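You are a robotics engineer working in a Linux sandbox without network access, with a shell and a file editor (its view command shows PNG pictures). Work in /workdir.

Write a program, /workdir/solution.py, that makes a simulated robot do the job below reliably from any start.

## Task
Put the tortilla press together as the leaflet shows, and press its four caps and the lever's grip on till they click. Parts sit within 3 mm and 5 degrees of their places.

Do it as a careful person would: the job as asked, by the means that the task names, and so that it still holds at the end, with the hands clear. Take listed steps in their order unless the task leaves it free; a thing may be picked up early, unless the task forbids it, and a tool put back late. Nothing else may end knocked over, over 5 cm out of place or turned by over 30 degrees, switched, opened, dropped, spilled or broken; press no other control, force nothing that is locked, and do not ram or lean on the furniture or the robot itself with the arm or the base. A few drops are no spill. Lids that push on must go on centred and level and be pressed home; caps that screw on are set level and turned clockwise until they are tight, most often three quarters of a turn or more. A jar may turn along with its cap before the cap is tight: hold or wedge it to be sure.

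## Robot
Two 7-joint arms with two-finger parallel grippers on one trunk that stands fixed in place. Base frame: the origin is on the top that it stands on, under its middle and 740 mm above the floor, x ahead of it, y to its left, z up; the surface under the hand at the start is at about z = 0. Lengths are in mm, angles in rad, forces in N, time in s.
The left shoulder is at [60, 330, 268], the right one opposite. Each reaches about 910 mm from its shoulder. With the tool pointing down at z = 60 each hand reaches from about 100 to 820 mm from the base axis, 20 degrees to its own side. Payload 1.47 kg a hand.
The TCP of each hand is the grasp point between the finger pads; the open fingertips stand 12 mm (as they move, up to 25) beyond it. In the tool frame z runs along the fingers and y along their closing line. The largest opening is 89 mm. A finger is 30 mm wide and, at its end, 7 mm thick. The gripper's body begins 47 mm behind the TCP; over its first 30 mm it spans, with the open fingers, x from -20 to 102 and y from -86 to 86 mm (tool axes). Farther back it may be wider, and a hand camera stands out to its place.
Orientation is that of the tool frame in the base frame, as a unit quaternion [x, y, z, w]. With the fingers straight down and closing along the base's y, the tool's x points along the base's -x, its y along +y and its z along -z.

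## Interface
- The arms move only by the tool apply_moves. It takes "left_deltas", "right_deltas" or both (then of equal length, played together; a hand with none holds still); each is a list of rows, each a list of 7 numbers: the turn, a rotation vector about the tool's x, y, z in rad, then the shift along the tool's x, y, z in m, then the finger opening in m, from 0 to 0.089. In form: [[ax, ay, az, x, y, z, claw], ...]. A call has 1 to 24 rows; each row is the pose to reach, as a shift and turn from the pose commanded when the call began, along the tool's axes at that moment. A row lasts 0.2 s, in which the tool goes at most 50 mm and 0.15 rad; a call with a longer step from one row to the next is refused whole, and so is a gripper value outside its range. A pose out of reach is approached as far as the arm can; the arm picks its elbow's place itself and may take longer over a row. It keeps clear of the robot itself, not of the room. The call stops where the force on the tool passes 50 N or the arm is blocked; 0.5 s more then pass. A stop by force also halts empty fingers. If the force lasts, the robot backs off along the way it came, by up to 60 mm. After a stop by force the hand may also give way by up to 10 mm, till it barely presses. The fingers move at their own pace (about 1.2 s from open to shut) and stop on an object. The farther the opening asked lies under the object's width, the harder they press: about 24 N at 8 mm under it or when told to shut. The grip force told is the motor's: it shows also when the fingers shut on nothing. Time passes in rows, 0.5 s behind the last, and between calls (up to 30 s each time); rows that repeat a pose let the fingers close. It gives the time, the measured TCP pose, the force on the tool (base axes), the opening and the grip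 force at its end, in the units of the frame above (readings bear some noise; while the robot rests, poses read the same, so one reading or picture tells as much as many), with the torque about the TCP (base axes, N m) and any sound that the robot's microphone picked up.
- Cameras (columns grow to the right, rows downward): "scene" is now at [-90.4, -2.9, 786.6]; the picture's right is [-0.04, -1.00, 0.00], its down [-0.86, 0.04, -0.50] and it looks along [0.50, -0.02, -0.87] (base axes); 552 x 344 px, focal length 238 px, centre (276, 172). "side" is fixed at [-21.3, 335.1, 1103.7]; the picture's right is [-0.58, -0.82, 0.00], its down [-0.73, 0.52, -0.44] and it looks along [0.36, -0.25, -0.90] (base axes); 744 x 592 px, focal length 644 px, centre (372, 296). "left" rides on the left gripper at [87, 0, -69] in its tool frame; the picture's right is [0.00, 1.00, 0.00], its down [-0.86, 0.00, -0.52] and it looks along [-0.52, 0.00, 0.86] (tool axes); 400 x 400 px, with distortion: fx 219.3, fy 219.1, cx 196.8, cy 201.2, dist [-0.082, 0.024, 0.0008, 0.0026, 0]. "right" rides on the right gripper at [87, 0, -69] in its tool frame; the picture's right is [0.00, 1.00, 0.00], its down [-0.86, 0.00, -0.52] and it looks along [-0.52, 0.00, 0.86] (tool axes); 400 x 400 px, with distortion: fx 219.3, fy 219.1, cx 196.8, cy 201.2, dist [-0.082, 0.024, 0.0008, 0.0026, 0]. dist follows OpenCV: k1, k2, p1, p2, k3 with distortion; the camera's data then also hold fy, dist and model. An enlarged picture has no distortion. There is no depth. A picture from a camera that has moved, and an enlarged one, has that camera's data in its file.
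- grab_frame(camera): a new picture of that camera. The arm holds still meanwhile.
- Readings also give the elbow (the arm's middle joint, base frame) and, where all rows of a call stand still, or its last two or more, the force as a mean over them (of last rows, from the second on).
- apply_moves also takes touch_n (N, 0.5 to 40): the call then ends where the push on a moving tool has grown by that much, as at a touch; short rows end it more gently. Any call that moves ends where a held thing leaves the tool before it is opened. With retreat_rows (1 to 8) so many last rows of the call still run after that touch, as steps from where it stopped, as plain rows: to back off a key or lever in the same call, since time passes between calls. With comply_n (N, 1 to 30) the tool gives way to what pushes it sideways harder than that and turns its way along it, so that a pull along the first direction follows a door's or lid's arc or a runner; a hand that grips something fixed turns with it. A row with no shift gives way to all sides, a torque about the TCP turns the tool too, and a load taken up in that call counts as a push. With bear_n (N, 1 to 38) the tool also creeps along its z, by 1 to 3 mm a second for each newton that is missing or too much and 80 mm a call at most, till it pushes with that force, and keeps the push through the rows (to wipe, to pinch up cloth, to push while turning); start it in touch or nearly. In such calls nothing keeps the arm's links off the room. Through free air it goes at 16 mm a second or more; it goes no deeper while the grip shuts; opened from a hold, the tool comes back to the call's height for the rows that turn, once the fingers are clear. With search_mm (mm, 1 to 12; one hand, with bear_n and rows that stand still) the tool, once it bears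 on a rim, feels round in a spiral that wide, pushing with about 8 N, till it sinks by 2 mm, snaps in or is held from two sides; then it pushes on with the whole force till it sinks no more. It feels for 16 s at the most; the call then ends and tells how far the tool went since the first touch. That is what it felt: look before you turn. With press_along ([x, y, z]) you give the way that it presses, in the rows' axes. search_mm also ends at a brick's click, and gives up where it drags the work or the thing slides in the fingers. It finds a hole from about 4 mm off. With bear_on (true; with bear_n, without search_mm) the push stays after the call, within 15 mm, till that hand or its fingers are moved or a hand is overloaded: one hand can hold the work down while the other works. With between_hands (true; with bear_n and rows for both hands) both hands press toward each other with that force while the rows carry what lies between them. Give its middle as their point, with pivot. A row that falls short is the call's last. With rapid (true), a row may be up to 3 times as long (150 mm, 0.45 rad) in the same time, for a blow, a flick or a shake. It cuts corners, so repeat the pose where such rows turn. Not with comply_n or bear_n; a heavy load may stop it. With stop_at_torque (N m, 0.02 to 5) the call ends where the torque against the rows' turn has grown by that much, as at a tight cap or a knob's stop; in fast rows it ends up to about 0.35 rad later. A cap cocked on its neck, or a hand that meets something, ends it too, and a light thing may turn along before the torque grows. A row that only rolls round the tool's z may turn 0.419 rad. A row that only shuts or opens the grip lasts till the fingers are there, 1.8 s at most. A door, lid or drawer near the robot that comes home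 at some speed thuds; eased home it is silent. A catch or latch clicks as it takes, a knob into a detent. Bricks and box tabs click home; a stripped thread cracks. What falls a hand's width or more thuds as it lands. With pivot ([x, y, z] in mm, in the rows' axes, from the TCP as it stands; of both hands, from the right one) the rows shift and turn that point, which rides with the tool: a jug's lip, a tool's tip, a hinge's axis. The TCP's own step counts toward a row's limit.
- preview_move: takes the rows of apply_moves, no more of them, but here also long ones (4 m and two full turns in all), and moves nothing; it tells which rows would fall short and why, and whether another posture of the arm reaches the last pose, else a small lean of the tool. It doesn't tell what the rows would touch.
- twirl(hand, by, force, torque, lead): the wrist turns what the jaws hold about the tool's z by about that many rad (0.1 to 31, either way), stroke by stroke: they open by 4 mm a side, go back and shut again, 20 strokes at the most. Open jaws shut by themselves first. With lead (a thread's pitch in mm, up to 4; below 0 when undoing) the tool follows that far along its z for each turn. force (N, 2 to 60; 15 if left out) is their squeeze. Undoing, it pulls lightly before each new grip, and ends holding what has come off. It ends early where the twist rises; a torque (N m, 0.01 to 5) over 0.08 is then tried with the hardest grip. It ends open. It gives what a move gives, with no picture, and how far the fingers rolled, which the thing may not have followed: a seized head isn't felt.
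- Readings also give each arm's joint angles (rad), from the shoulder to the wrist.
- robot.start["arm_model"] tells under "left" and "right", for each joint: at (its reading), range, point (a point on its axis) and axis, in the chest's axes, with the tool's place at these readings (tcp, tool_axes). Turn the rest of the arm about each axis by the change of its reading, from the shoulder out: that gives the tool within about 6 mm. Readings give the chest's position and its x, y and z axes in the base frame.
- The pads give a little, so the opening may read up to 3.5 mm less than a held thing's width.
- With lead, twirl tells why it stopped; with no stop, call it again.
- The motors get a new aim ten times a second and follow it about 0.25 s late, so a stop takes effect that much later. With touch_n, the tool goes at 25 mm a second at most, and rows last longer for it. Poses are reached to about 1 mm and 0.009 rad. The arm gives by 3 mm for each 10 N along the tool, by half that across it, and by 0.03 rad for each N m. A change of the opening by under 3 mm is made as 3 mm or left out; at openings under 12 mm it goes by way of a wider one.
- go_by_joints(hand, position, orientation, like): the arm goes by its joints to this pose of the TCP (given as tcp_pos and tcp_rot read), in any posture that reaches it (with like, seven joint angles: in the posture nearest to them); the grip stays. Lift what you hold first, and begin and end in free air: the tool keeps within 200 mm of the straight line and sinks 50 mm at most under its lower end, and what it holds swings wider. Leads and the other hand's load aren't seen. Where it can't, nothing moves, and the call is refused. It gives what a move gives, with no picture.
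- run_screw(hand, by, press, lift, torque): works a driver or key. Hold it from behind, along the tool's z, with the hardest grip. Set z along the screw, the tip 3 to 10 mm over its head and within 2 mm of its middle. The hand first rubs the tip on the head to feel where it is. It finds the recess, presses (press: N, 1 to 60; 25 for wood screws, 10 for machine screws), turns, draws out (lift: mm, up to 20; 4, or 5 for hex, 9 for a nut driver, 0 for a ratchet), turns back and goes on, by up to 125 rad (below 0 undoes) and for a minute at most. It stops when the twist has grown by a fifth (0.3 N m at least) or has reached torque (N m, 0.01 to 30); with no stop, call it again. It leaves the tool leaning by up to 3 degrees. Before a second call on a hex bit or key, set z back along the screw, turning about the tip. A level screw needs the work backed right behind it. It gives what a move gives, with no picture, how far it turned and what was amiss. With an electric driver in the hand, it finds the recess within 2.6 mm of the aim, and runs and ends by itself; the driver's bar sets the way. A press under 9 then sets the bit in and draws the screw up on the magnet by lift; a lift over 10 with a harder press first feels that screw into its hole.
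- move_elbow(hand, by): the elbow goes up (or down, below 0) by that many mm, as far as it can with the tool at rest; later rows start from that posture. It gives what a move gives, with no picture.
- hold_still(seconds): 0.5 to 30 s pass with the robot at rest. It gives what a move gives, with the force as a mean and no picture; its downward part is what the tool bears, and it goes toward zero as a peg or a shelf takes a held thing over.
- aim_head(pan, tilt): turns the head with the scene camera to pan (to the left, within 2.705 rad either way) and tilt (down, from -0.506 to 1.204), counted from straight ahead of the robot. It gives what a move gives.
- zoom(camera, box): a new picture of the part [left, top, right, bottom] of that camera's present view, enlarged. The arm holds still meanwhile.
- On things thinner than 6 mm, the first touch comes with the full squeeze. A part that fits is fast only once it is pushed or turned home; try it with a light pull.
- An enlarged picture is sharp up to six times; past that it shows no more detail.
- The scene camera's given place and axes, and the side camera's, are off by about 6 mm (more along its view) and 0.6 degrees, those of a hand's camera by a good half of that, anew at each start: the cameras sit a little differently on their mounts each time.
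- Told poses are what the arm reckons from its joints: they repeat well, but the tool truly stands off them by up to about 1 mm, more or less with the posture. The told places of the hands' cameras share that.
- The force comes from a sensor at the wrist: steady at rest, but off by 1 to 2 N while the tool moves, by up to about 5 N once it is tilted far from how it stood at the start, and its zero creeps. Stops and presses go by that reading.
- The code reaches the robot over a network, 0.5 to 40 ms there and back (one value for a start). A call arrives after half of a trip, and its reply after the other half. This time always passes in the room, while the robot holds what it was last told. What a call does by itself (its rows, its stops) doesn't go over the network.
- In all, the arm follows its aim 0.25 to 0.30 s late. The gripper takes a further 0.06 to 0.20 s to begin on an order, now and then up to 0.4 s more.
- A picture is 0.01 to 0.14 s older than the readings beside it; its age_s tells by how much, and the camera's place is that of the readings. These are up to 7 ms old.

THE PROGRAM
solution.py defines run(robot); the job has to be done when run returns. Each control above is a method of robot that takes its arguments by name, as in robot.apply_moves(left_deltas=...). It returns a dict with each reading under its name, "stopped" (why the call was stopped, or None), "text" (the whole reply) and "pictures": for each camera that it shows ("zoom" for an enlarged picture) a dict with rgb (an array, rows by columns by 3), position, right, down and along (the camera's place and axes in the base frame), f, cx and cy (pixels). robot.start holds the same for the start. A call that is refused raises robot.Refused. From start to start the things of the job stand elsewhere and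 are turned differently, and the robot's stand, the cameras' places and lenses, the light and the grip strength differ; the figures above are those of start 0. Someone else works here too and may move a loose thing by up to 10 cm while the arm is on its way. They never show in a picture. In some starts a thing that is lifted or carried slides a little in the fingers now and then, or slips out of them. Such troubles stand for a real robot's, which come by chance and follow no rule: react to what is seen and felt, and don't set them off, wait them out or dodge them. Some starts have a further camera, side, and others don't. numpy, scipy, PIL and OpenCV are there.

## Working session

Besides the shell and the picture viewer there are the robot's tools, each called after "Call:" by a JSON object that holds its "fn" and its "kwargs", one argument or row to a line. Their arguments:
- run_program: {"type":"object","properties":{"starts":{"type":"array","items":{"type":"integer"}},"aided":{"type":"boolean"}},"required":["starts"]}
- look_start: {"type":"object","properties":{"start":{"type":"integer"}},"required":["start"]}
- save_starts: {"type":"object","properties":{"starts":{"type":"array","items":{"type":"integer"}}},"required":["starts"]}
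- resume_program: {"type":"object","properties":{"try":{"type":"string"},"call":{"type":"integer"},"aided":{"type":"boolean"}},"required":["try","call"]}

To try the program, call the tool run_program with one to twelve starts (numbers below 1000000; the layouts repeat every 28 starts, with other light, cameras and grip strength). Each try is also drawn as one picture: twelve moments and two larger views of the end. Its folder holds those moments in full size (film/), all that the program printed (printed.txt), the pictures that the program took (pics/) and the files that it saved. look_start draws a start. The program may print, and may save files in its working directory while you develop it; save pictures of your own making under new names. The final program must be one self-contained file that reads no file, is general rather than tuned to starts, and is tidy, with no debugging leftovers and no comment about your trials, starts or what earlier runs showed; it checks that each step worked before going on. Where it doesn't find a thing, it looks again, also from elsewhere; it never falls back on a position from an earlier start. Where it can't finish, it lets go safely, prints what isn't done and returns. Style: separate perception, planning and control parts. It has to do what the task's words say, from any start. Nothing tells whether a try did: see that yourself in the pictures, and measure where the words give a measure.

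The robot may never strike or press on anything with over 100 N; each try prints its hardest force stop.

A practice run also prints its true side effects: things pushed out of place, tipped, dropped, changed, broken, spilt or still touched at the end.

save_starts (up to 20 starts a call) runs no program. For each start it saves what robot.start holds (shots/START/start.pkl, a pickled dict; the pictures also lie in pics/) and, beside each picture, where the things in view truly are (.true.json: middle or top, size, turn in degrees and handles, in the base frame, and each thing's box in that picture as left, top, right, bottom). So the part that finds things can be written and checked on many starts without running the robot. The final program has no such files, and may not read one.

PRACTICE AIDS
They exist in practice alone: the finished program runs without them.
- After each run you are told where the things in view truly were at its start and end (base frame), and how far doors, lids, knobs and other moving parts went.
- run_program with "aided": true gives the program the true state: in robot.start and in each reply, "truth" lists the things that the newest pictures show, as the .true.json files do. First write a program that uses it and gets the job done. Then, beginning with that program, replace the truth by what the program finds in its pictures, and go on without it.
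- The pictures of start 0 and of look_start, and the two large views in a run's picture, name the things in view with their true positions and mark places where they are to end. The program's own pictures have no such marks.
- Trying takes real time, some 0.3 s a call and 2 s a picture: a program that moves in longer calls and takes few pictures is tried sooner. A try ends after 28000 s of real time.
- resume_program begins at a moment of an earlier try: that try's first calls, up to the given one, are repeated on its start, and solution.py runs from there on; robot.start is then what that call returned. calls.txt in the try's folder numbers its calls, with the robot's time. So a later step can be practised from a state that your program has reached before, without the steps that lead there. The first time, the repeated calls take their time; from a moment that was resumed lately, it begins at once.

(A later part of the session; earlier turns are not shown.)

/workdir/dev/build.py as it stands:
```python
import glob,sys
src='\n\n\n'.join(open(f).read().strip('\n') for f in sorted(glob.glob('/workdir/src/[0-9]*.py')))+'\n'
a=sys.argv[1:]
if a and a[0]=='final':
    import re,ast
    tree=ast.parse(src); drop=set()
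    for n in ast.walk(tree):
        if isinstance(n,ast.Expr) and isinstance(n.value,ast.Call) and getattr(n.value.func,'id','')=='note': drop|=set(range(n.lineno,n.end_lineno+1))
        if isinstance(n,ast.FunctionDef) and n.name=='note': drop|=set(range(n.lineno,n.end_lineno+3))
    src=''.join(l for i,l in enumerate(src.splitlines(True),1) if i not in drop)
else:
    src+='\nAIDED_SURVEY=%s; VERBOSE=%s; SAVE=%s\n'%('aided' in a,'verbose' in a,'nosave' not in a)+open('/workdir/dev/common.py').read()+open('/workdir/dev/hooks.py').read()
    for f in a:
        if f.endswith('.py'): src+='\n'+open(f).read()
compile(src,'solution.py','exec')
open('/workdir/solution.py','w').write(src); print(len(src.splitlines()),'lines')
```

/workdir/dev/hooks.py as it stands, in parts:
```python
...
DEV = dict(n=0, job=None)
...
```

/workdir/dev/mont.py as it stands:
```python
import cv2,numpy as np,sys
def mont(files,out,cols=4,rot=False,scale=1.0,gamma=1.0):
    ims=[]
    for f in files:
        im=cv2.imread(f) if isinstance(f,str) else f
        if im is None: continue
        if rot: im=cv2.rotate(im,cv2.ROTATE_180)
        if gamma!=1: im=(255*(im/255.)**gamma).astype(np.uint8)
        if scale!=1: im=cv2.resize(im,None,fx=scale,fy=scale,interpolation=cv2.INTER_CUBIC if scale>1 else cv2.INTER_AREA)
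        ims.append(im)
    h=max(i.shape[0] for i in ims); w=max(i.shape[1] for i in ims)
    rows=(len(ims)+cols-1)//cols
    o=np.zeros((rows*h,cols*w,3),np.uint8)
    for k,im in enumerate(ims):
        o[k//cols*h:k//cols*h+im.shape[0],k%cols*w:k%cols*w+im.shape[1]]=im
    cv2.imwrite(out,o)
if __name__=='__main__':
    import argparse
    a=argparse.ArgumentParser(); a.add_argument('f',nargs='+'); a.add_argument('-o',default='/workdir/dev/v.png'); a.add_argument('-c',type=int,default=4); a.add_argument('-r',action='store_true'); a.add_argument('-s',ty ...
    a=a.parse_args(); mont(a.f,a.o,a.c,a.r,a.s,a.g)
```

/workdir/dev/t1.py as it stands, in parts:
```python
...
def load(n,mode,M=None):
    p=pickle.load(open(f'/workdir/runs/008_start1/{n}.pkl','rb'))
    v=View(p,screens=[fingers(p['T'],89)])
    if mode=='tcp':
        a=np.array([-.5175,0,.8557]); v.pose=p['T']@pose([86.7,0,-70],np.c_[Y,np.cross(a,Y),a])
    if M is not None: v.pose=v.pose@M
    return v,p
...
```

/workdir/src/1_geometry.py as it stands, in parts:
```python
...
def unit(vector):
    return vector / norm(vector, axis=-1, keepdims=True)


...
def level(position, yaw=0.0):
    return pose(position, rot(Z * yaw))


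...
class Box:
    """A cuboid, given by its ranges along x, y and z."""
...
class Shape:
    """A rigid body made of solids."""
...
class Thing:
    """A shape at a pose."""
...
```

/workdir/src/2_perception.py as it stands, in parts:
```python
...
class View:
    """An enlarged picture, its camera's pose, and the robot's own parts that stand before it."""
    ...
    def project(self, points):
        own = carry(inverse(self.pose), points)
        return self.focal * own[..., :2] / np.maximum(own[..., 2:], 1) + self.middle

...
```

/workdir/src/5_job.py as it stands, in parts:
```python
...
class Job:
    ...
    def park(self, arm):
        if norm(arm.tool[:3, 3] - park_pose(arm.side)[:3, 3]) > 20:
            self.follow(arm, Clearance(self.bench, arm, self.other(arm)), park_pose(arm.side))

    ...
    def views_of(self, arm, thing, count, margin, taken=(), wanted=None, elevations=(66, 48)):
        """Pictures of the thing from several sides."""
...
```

View /workdir/start0/pics/000_side.png

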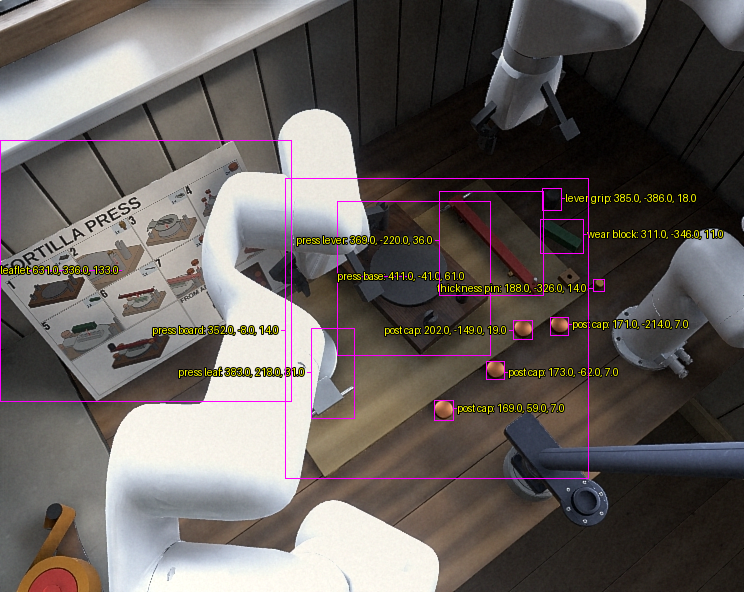

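```bash
cd /workdir; ls runs; head -30 dev/tab.txt; cat runs/010_start8/log.txt | cut -c1-220 | head -60; cat dev/sim.py dev/lib.py dev/x1.py
```

```text
003_start1
004_start1
005_start1
006_start1
007_start1
008_start1
009_start8
010_start8
011_start8
--- 0 ['scene', 'right', 'left', 'side'] [366.1, 138.8, 318.1] [406.3, -221.3, 320.4] [0.1, -0.1, 268.1] [-0.042, 1.045]
   press base     [411.0, -41.0, 61.0] [265.0, 170.0, 98.0] 5.0 0 [12.0, 110.0] 
   thickness pin  [188.0, -326.0, 14.0] [16.0, 16.0, 27.0] -86.0 0 [0.0, 27.0] 
   press leaf     [383.0, 218.0, 31.0] [202.0, 144.0, 18.0] 0.0 0 [22.0, 40.0] 
   wear block     [311.0, -346.0, 11.0] [80.0, 22.0, 22.0] -164.0 0 [0.0, 22.0] 
   press lever    [369.0, -220.0, 36.0] [254.0, 82.0, 32.0] 0.0 0 [20.0, 52.0] 
   post cap       [171.0, -214.0, 7.0] [31.0, 31.0, 14.0] -81.0 0 [0.0, 14.0] 
   post cap       [202.0, -149.0, 19.0] [31.0, 31.0, 14.0] -109.0 0 [12.0, 26.0] 
   post cap       [173.0, -62.0, 7.0] [31.0, 31.0, 14.0] 99.0 0 [0.0, 14.0] 
   post cap       [169.0, 59.0, 7.0] [31.0, 31.0, 14.0] 119.0 0 [0.0, 14.0] 
   lever grip     [385.0, -386.0, 18.0] [32.0, 32.0, 36.0] -17.0 0 [0.0, 36.0] 
   press board    [352.0, -8.0, 14.0] [600.0, 320.0, 28.0] -90.0 0 [0.0, 28.0] 
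   leaflet        [631.0, 336.0, 133.0] [420.0, 193.0, 265.0] -90.0 0 [0.0, 265.0] 
--- 1 ['scene', 'right', 'left', 'side'] [371.0, 277.6, 345.7] [385.8, -67.8, 322.2] [-0.0, -0.1, 268.1] [0.14, 1.073]
   press base     [372.0, 79.0, 61.0] [265.0, 170.0, 98.0] -90.0 0 [12.0, 110.0] 
   thickness pin  [161.0, 25.0, 14.0] [16.0, 16.0, 27.0] 64.0 0 [0.0, 27.0] 
   press leaf     [383.0, 318.0, 31.0] [202.0, 144.0, 18.0] 0.0 0 [22.0, 40.0] 
   wear block     [333.0, -257.0, 11.0] [80.0, 22.0, 22.0] -24.0 0 [0.0, 22.0] 
   press lever    [369.0, -120.0, 36.0] [254.0, 82.0, 32.0] 0.0 0 [20.0, 52.0] 
   post cap       [226.0, -42.0, 19.0] [31.0, 31.0, 14.0] 65.0 0 [12.0, 26.0] 
   post cap       [175.0, 75.0, 7.0] [31.0, 31.0, 14.0] 120.0 0 [0.0, 14.0] 
   post cap       [237.0, 284.0, 19.0] [31.0, 31.0, 14.0] -142.0 0 [12.0, 26.0] 
   post cap       [145.0, 181.0, 7.0] [31.0, 31.0, 14.0] -169.0 0 [0.0, 14.0] 
   lever grip     [499.0, 116.0, 30.0] [32.0, 32.0, 36.0] -179.0 0 [12.0, 48.0] 
   press board    [352.0, 92.0, 14.0] [600.0, 320.0, 28.0] -90.0 0 [0.0, 28.0] 
   leaflet        [622.0, 382.0, 133.0] [420.0, 193.0, 265.0] -90.0 0 [0.0, 265.0] 
--- 2 ['scene', 'right', 'left', 'side'] [378.2, 101.1, 325.3] [408.6, -217.5, 286.8] [-0.1, -0.1, 267.9] [0.122, 1.148]
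   press base     [322.0, 30.0, 61.0] [265.0, 170.0, 98.0] -90.0 0 [12.0, 110.0] 
   thickness pin  [82.0, -83.0, 8.0] [16.0, 16.0, 27.0] -70.0 90 [-2.0, 17.0] 
   press leaf     [333.0, 268.0, 31.0] [202.0, 144.0, 18.0] 0.0 0 [22.0, 40.0] 
t11 c2 v0 STEP thickness pin
t37 c20 v6 calibrate [base c[373.3  30.5  61.8] yaw -90.0 tilt 0.2@177 sh 0.56 sc 2531] [-3.9 -0.8 -3.6][ 0.2 -0.4  0.3]
t45 c27 v8 examine [pin c[172.3 -74.4  12.9] yaw -0.1 tilt 0.6@-170 sh 0.95 sc 146]
t45 c27 v8 plan cost 1.0 right pick [172.  -74.5  41.9] lean 1 place [373.3 -52.   80.4] lean 0 open 32
t52 c31 v9 before pick [pin c[172.5 -74.5  12.9] yaw -0.0 tilt 0.6@-170 sh 0.97 sc 78] [ 0.3 -0.   0. ]
t70 c48 v10 hold [pin c[373.1 -51.5  68.5] yaw -179.7 tilt 0.5@-157 sh 0.86 sc 40] [-0.1 -0.1  0.4][-0.   0.5  0. ]
t70 c48 v10 anchor [base c[372.2  30.8  61.8] yaw -89.9 tilt 0.2@178 sh 0.77 sc 113] [-1.1  0.4 -0. ]
t74 c53 v10 inserted None 8.73 [-0.4 -0.7  0. ]
t82 c58 v10 touch None -3.16 [-0.2 -0.8  0.1]
t84 c59 v10 press 10 -10.56 [-2.6 -5.  11.4] 0
t86 c60 v10 press 20 -13.86 [-3.4 -8.5 21.2] 0
t101 c75 v12 confirm [pin c[375.2 -49.2  33.8] yaw -89.9 tilt 0.2@171 sh 0.19 sc -35] [ 2.8  2.4 -8.1][-0. -0. -0.] [base c[372.1  30.   61.9] yaw -90.2 tilt 0.2@174 sh 0.76 sc 357] pin c[81.7  3.3 22.3] yaw 0.3 tilt 0.0
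t101 c75 v12 STEP leaf
t112 c82 v14 examine [leaf c[383.5 270.   29.5] yaw -0.1 tilt 0.5@-136 sh 0.53 sc 486]
t112 c82 v14 plan cost 0.1 right pick [379.4 269.9  52.6] lean 1 place [373.2  46.   87.5] lean 0 open 48
t118 c86 v15 before pick [leaf c[383.4 268.9  29.5] yaw 0.2 tilt 0.7@-125 sh 0.56 sc 248] [-0.2 -1.1  0. ]
t136 c103 v16 hold [leaf c[373.5  43.3  99.1] yaw -90.9 tilt 0.6@146 sh 0.55 sc 217] [-0.  -0.2 -0.4][-0.3 -0.2  0.5]
t136 c103 v16 anchor [base c[371.9  30.3  61.8] yaw -90.1 tilt 0.2@175 sh 0.43 sc 27] [-1.3 -0.2 -0. ]
t143 c108 v16 inserted None -0.88 [ 0.4 -0.4 -2.2]
t152 c117 v18 confirm [leaf c[373.1  41.5  63.6] yaw -89.8 tilt 1.3@-96 sh 0.52 sc 405] [ 1.2 -0.1 -0.9][1.4 0.1 0.3] [base c[372.9  30.8  61.8] yaw -90.2 tilt 0.2@-160 sh 0.50 sc 342] leaf c[-8.3  0.2 52.3] yaw 0.4 tilt
t152 c117 v18 STEP cap 1 on the short posts
t159 c124 v20 examine [cap c[253.2 120.9  18.3] yaw -0.0 tilt 0.6@-147 sh 0.98 sc 140]
t159 c124 v20 plan cost 0.2 right pick [253.  120.8  38.7] lean 1 place [413.1 136.   93.8] lean 0 open 47
t165 c128 v21 before pick [cap c[253.1 121.   18.3] yaw -0.0 tilt 0.6@-148 sh 0.99 sc 72] [-0.1  0.2  0. ]
t181 c145 v22 hold [cap c[413.  136.9  98.4] yaw -89.8 tilt 0.1@-65 sh 0.93 sc 52] [ 0.4 -0.1 -0. ][-0.   0.1  0. ]
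t181 c145 v22 anchor [base c[371.6  30.2  61.8] yaw -90.1 tilt 0.2@174 sh 0.78 sc 157] [-1.7 -0.3 -0. ]
t186 c150 v22 inserted TOUCH 7.66 [ 0.1 -0.9 -0.9]
t196 c157 v22 touch TOUCH 3.74 [ 0.2 -0.9 -0.3]
t198 c158 v22 press 10 3.34 [-4.2 -6.6 11.2] 0
t200 c159 v22 press 20 3.14 [-6.7 -9.3 20.3] 0
t202 c160 v22   ! apply_moves None {'heard': 'snap'}
t202 c160 v22 press 30 2.34 [-10.9 -14.7  30.3] 0
t204 c161 v22 press 38 2.34 [-14.2 -18.8  38.7] 0
t216 c170 v24 confirm [cap c[412.4 136.2  75.8] yaw -90.1 tilt 0.4@-8 sh 0.93 sc 172] [0.6 0.6 2.4][0.1 0.7 0. ] [base c[372.1  30.7  61.9] yaw -90.2 tilt 0.2@-172 sh 0.80 sc 365] cap c[-103.1   40.    64.3] yaw 0.1 tilt
t216 c170 v24 STEP cap 2 on the short posts
t222 c177 v26 examine [cap c[207.9 204.2  18.2] yaw 0.0 tilt 0.2@-69 sh 0.97 sc 139]
t222 c177 v26 plan cost 0.6 right pick [208.  204.1  38.6] lean 0 place [333.1 136.   93.5] lean 0 open 47
t230 c181 v27 before pick [cap c[208.4 204.2  18.3] yaw -0.0 tilt 0.2@-86 sh 0.99 sc 72] [0.4 0.1 0. ]
t246 c198 v28 hold [cap c[333.1 136.   99.3] yaw -90.7 tilt 0.2@147 sh 0.92 sc 55] [ 0.6 -0.1  0.1][ 0.  -0.8  0. ]
t246 c198 v28 anchor [base c[371.8  30.5  61.8] yaw -90.1 tilt 0.2@175 sh 0.79 sc 185] [-1.4 -0.  -0. ]
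t252 c203 v28 inserted TOUCH 3.20 [ 0.4 -1.6 -0.1]
t261 c210 v28 touch TOUCH 3.53 [ 0.2 -1.6 -0.3]
t263 c211 v28 press 10 3.23 [-2.3 -4.9  9.6] 0
t265 c212 v28   ! apply_moves None {'heard': 'snap'}
t265 c212 v28 press 20 2.43 [ -6.  -12.   19.8] 0
t267 c213 v28 press 30 2.33 [ -9.2 -17.4  30.6] 0
t269 c214 v28 press 38 2.33 [-11.3 -20.   38.7] 0
t283 c223 v30 confirm [cap c[332.6 136.7  75.5] yaw -90.1 tilt 0.2@-138 sh 0.94 sc 177] [0.7 0.7 2.3][0.2 0.  0. ] [base c[372.3  31.1  61.8] yaw -90.4 tilt 0.2@176 sh 0.78 sc 302] cap c[-102.8  -40.3   64.3] yaw 0.3 til
t283 c223 v30 STEP wear block
t292 c230 v32 examine [block c[ 398.9 -326.3    9.5] yaw 99.9 tilt 0.6@38 sh 0.87 sc 345]
t292 c230 v32 plan cost 1.6 right pick [ 399.1 -326.2   37.9] lean 1 place [373.   31.7  99.8] lean 1 open 38
t300 c234 v33 before pick [block c[ 399.1 -325.7    9.6] yaw 99.9 tilt 0.5@28 sh 0.87 sc 124] [0.2 0.7 0. ]
t318 c251 v34 hold [block c[372.9  30.7  97.4] yaw -89.6 tilt 0.7@-81 sh 0.88 sc 79] [-1.3 -0.1  0.3][ 0.  -0.7  0.2]
t318 c251 v34 anchor [leaf c[372.4  41.9  63.6] yaw -89.8 tilt 1.3@-96 sh 0.68 sc 196] [-0.7  0.4 -0. ]
t324 c256 v34 inserted TOUCH 0.54 [-0.4 -1.5 -0.5]
t336 c265 v36 confirm [block c[373.3  33.6  71.9] yaw -90.1 tilt 0.9@-139 sh 0.78 sc 238] [0.9 0.8 0.5][-0.8 -0.5 -0.3] [base c[372.5  31.2  61.8] yaw -90.2 tilt 0.2@171 sh 0.70 sc 191] block c[ 0.2  0.9 60.6] yaw 0.1 ti
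t336 c265 v36 STEP lever
t362 c284 v42 calibrate [base c[372.3  30.8  62.1] yaw -90.2 tilt 0.2@49 sh 0.40 sc -68] [ 2.5 -2.4 -3.3][ 0.7  0.  -0.1]
t368 c291 v44 examine [lever c[ 369.8 -169.    36. ] yaw 0.2 tilt 0.9@-81 sh 0.53 sc 279]
t368 c291 v44 plan cost 0.1 left pick [ 374.9 -169.2   46.7] lean 1 place [372.5  36.4 110.5] lean 0 open 38
# kinematic dry run of the planner on saved starts (no pictures)
exec(open('/workdir/dev/lib.py').read())
import json
def setup(n):
    d=pickle.load(open(f'/workdir/shots/{n}/start.pkl','rb'))
    class R: start=d; Refused=KeyError
    job=Job(R); rows=[l for l in open('/workdir/dev/tab.txt').read().split('--- ')[1:] if l.split()[0]==str(n)][0].split('\n')[1:]
    import re
    b=job.bench; job.tilts=[]
    for l in rows:
        if not l.strip(): continue
        name=l[:18].strip(); v=[float(x) for x in re.findall(r'-?\d+\.?\d*',l[18:])]
        t=from_truth(dict(name=name,centre=v[:3],yaw=v[6])); t.tilt=v[7]
        if t.kind=='board': b.board=t
        elif t.kind=='leaflet': b.fixed.append(t)
        elif t.kind=='base': b.base=t
        else: b.loose.append(t)
    return job
if __name__=='__main__':
  for n in map(int,sys.argv[1:]):
    job=setup(n); b=job.bench; out=[]; t0=time.time()
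    for arm in job.arms.values():
        r=plan_route(Clearance(Bench(),arm,job.other(arm)),arm,park_pose(arm.side))
        w=[(arm.model.balls(q)[:,1]-arm.model.radii).min()-b.walls()[0,3] for q in np.linspace(arm.joints,r[2],20)]
        if arm.side=='right': out.append('%.0f>%.0f'%(w[0],min(w)))
    for step in STEPS:
        gs=[t for t in b.loose if t.kind==step.kind]
        if not gs: out.append(step.kind+':missing'); continue
        g=min(gs,key=lambda t:norm(t.centre-job.seat(step)[:3,3]))
        tr=job.plan(g,[job.goal_of(step,g)],SIDES)
        out.append('%s:%s'%(step.kind,'NONE%s'%g.centre[:2].round() if tr is None else '%s%.1f/%.0f'%(tr.side[0],tr.cost,np.degrees(angle(tr.pick[:3,2],-Z)))))
        b.loose.remove(g); b.fitted[step.name]=g.at(inverse(b.base.pose)@job.seat(step))
    print(n,' '.join(out),'%.0fs'%(time.time()-t0))
# loads the sources into the caller's globals
import glob,pickle,sys,time
for _f in sorted(glob.glob('/workdir/src/[0-9]*.py')): exec(compile(open(_f).read(),_f,'exec'))
exec(open('/workdir/dev/common.py').read())
sys.path.insert(0,'/workdir/dev')
from mont import mont
np.set_printoptions(precision=2,suppress=True,linewidth=160)
def main(job):
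    a=job.arms['right']; job.park(job.arms['left']); T=pose([372,-50,230],pointing_down(np.pi-.3)); a.sweep(T,a.model.solve(T)); C=T.copy(); rs=np.random.RandomState(1)
    def show(tag): 
        e=twist_between(C,a.tool,ORIGIN); print(tag,e[:3],1000*e[3:])
    show('go'); job.link('hold_still',seconds=.5); show('hold'); job.link('hold_still',seconds=2); show('hold')
    def mv(d,n=1,rests=0,r=(0,0,0),**k):
        nonlocal C
        d=C[:3,:3].T@np.array(d,float); r=np.array(r,float)
        job.link('apply_moves',right_deltas=[[*map(float,np.r_[r,d/1000]*min(1,(i+1)/n)),.089] for i in range(n+rests)],**k); C=C@pose(d,rot(r))
    mv((0,0,0),1,2); show('zero')
    for d,n,rs_ in (((0,0,-10),1,0),((0,0,-10),1,2),((0,0,-10),5,0),((0,0,-10),5,2),((0,0,-10),10,0),((1,0,0),1,1),((1,0,0),1,1),((1,0,0),1,1),((-1,0,0),1,1),((-1,0,0),1,1),((0,.5,0),1,1),((0,.5,0),1,1),((0,-.5,0),1,1),((0,0,10),5,0),((0,0,10),5,0),((0,0,-5),5,0),((0,0,-5),5,0)):
        mv(d,n,rs_); show('%s n%d r%d'%(d,n,rs_))
    job.link('hold_still',seconds=2); show('hold')
    for r in ((.004,0,0),(.004,0,0),(-.004,0,0),(0,.004,0),(0,-.004,0),(0,0,.004)):
        mv((0,0,0),1,1,r); show('rot%s'%(r,))
    for i in range(3): mv((0,0,-5),3,0,touch_n=5); show('touch')
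```

```bash
cd /workdir; cat > dev/x2.py <<'E'
def main(job):
    for arm in job.arms.values(): job.park(arm)
    L=job.link; L('aim_head',pan=0.0,tilt=1.1)
    r=L('grab_frame',camera='scene'); whole=View(r['pictures']['scene']); out=dict(whole=r['pictures']['scene'],tiles=[],hands=[],truth=list(r.get('truth',[])))
    for x in (190,450):
        for y in (-330,0,330):
            px=whole.project(np.array([[x+a,y+b,h] for a in (-160,160) for b in (-195,195) for h in (0,50)],float))
            box=np.clip(np.r_[px.min(0),px.max(0)],0,np.r_[whole.size,whole.size]).astype(int).tolist()
            r=L('zoom',camera='scene',box=box); out['tiles'].append(r['pictures']['zoom'])
    print(box,out['tiles'][0]['rgb'].shape,out['tiles'][0]['f'])
    pickle.dump(out,open('survey.pkl','wb'))
E
python dev/build.py aided dev/x2.py
```

```text
1390 lines
```

Call:
{"fn": "run_program", "kwargs": {
  "starts": [28,39],
  "aided": true
}}

```text
start 28: the program ran to its end; ended at 12 s after 10 calls; force stops 0; side effects: none; picture: runs/012_start28/film.png
truly, at the start (base frame, mm): press base middle [411.0, -41.0, 61.0], turned 5.0 degrees; thickness pin middle [188.0, -326.0, 14.0], turned -86.0 degrees; press leaf middle [383.0, 218.0, 31.0], turned 0.0 degrees; wear block middle [311.0, -346.0, 11.0], turned -164.0 degrees; press lever middle [369.0, -220.0, 36.0], turned 0.0 degrees; post cap middle [171.0, -214.0, 7.0], turned -81.0 degrees; post cap middle [202.0, -149.0, 19.0], turned -109.0 degrees; post cap middle [173.0, -62.0, 7.0], turned 99.0 degrees; post cap middle [169.0, 59.0, 7.0], turned 119.0 degrees; lever grip middle [385.0, -386.0, 18.0], turned -17.0 degrees; press board middle [352.0, -8.0, 14.0], turned -90.0 degrees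; leaflet middle [631.0, 336.0, 133.0], turned -90.0 degrees
truly, at the end (base frame, mm): press base middle [411.0, -41.0, 61.0], turned 5.0 degrees; thickness pin middle [188.0, -326.0, 14.0], turned -86.0 degrees; press leaf middle [383.0, 218.0, 31.0], turned 0.0 degrees; wear block middle [311.0, -346.0, 11.0], turned -164.0 degrees; press lever middle [369.0, -220.0, 36.0], turned 0.0 degrees; post cap middle [171.0, -214.0, 7.0], turned -81.0 degrees; post cap middle [202.0, -149.0, 19.0], turned -109.0 degrees; post cap middle [173.0, -62.0, 7.0], turned 99.0 degrees; post cap middle [169.0, 59.0, 7.0], turned 119.0 degrees; lever grip middle [385.0, -386.0, 18.0], turned -17.0 degrees
[104, 90, 239, 176] (344, 552, 3) 860.1

start 39: the program ran to its end; ended at 12 s after 10 calls; force stops 0; side effects: none; picture: runs/012_start39/film.png
truly, at the start (base frame, mm): press base middle [313.0, -89.0, 61.0], turned -89.0 degrees; thickness pin middle [175.0, -208.0, 26.0], turned 76.0 degrees; press leaf middle [322.0, 150.0, 31.0], turned 1.0 degrees; wear block middle [276.0, -357.0, 23.0], turned 1.0 degrees; press lever middle [313.0, -289.0, 36.0], turned 1.0 degrees; post cap middle [141.0, 24.0, 19.0], turned 10.0 degrees; post cap middle [174.0, 153.0, 19.0], turned 27.0 degrees; post cap middle [126.0, -79.0, 15.0], turned -103.0 degrees; post cap middle [124.0, 73.0, 15.0], turned 107.0 degrees; lever grip middle [322.0, -433.0, 18.0], turned -174.0 degrees; leaflet middle [572.0, 232.0, 133.0], turned -90.0 degrees; press board middle [293.0, -77.0, 14.0], turned -89.0 degrees
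truly, at the end (base frame, mm): press base middle [313.0, -89.0, 61.0], turned -89.0 degrees; thickness pin middle [175.0, -208.0, 26.0], turned 76.0 degrees; press leaf middle [322.0, 150.0, 31.0], turned 1.0 degrees; wear block middle [276.0, -357.0, 23.0], turned 1.0 degrees; press lever middle [313.0, -289.0, 36.0], turned 1.0 degrees; post cap middle [141.0, 24.0, 19.0], turned 10.0 degrees; post cap middle [174.0, 153.0, 19.0], turned 27.0 degrees; post cap middle [126.0, -79.0, 15.0], turned -103.0 degrees; post cap middle [124.0, 73.0, 15.0], turned 107.0 degrees; lever grip middle [322.0, -433.0, 18.0], turned -174.0 degrees
[127, 101, 244, 175] (344, 552, 3) 869.1
```

```bash
cd /workdir; cat > dev/s1.py <<'E'
exec(open('/workdir/dev/lib.py').read())
ims=[]
for f in sys.argv[1:]:
    d=pickle.load(open(f,'rb')); T=[t['rgb'] for t in d['tiles']]
    print([t.shape for t in T],[round(t['f']) for t in d['tiles']],[int(t.mean()) for t in T])
    ims.append(np.vstack([np.hstack([cv2.resize(T[r*3+c],(460,287)) for c in (2,1,0)]) for r in (1,0)]))
cv2.imwrite('dev/v.png',np.vstack(ims)[:,:,::-1])
E
python dev/s1.py runs/012_start28/survey.pkl runs/012_start39/survey.pkl
```

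```text
[(344, 552, 3), (344, 552, 3), (344, 552, 3), (344, 552, 3), (344, 552, 3), (344, 552, 3)] [860, 860, 868, 1093, 1093, 1080] [111, 110, 124, 81, 101, 117]
[(344, 552, 3), (344, 552, 3), (344, 552, 3), (344, 552, 3), (344, 552, 3), (344, 552, 3)] [869, 860, 860, 1066, 1080, 1080] [91, 93, 132, 53, 79, 106]
```

View /workdir/dev/v.png

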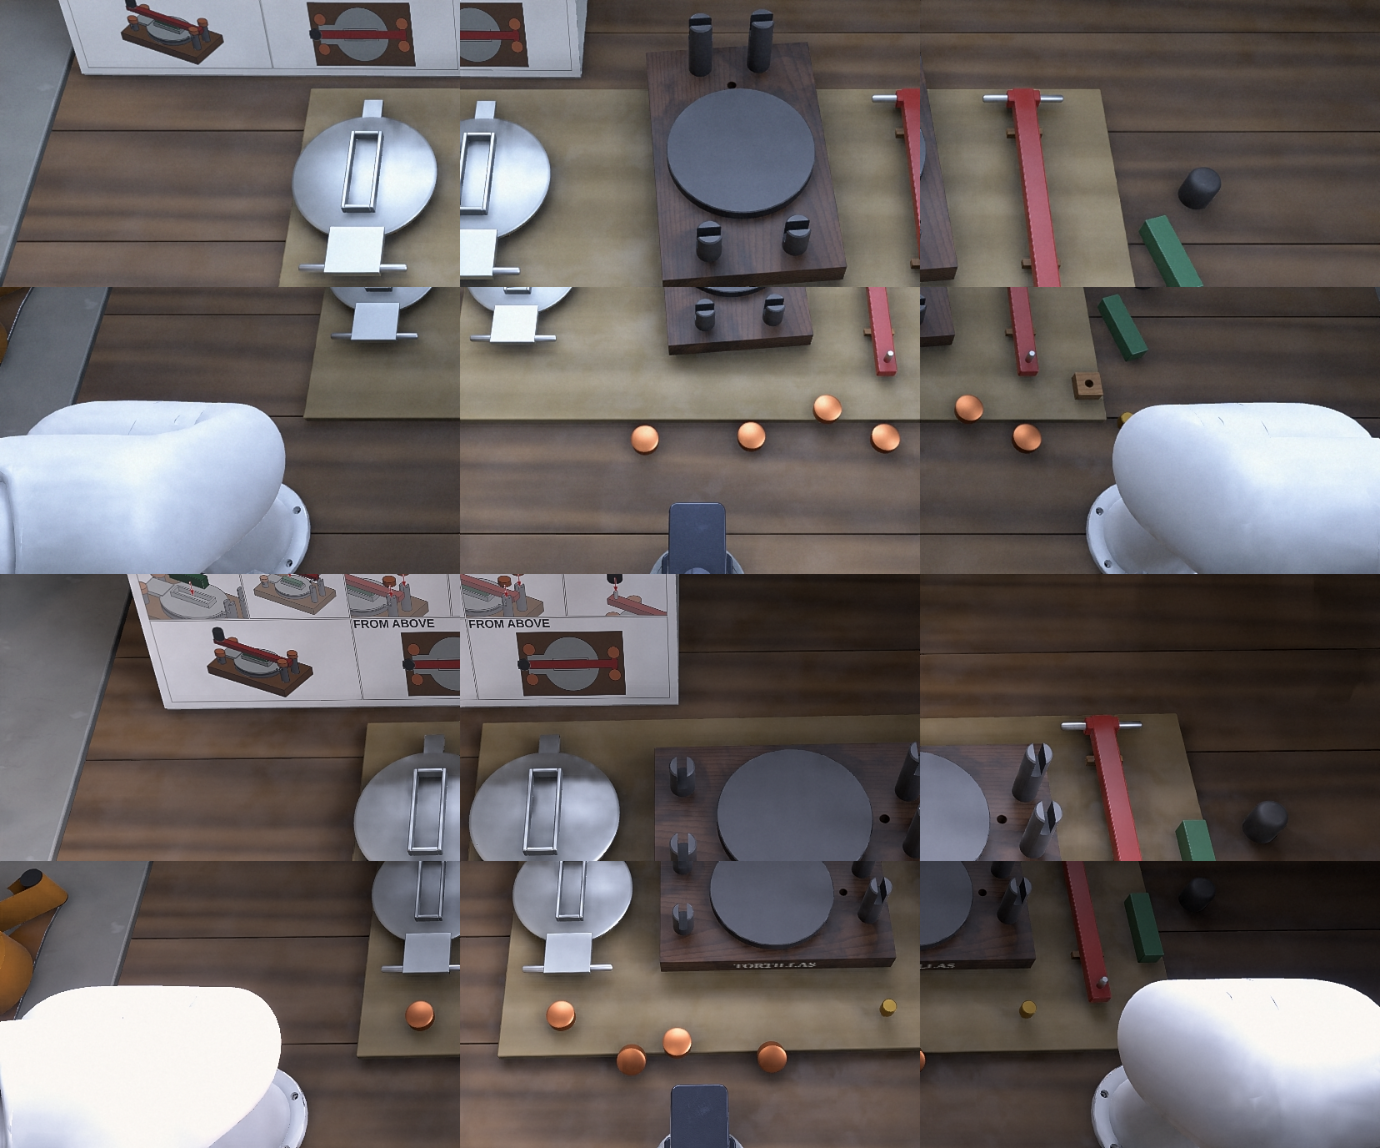

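```bash
cd /workdir
cat >> dev/x2.py <<'E'
    job.survey(); out['hands']=[]; job.bench.loose=[]
    patch=Shape(Box((-150,150),(-180,180),(0,1)))
    for side,x,y in (('left',190,330),('left',450,330),('left',450,0),('right',190,0),('right',190,-330),('right',450,-330)):
        arm=job.arms[side]
        try:
            v=job.views_of(arm,Thing('patch',level([x,y,10]),patch),1,0,elevations=(75,),wanted=unit(np.array([-.3 if x<300 else .3,0,-1])))[0]
            out['hands'].append(dict(pic=DEV['pic'],pose=v.pose,tool=arm.tool))
        except Setback as e: print(side,x,y,e)
    pickle.dump(out,open('survey.pkl','wb'))
E
sed -i "s/^    print(box.*$//" dev/x2.py; python dev/build.py aided nosave dev/x2.py
```

```text
1399 lines
```

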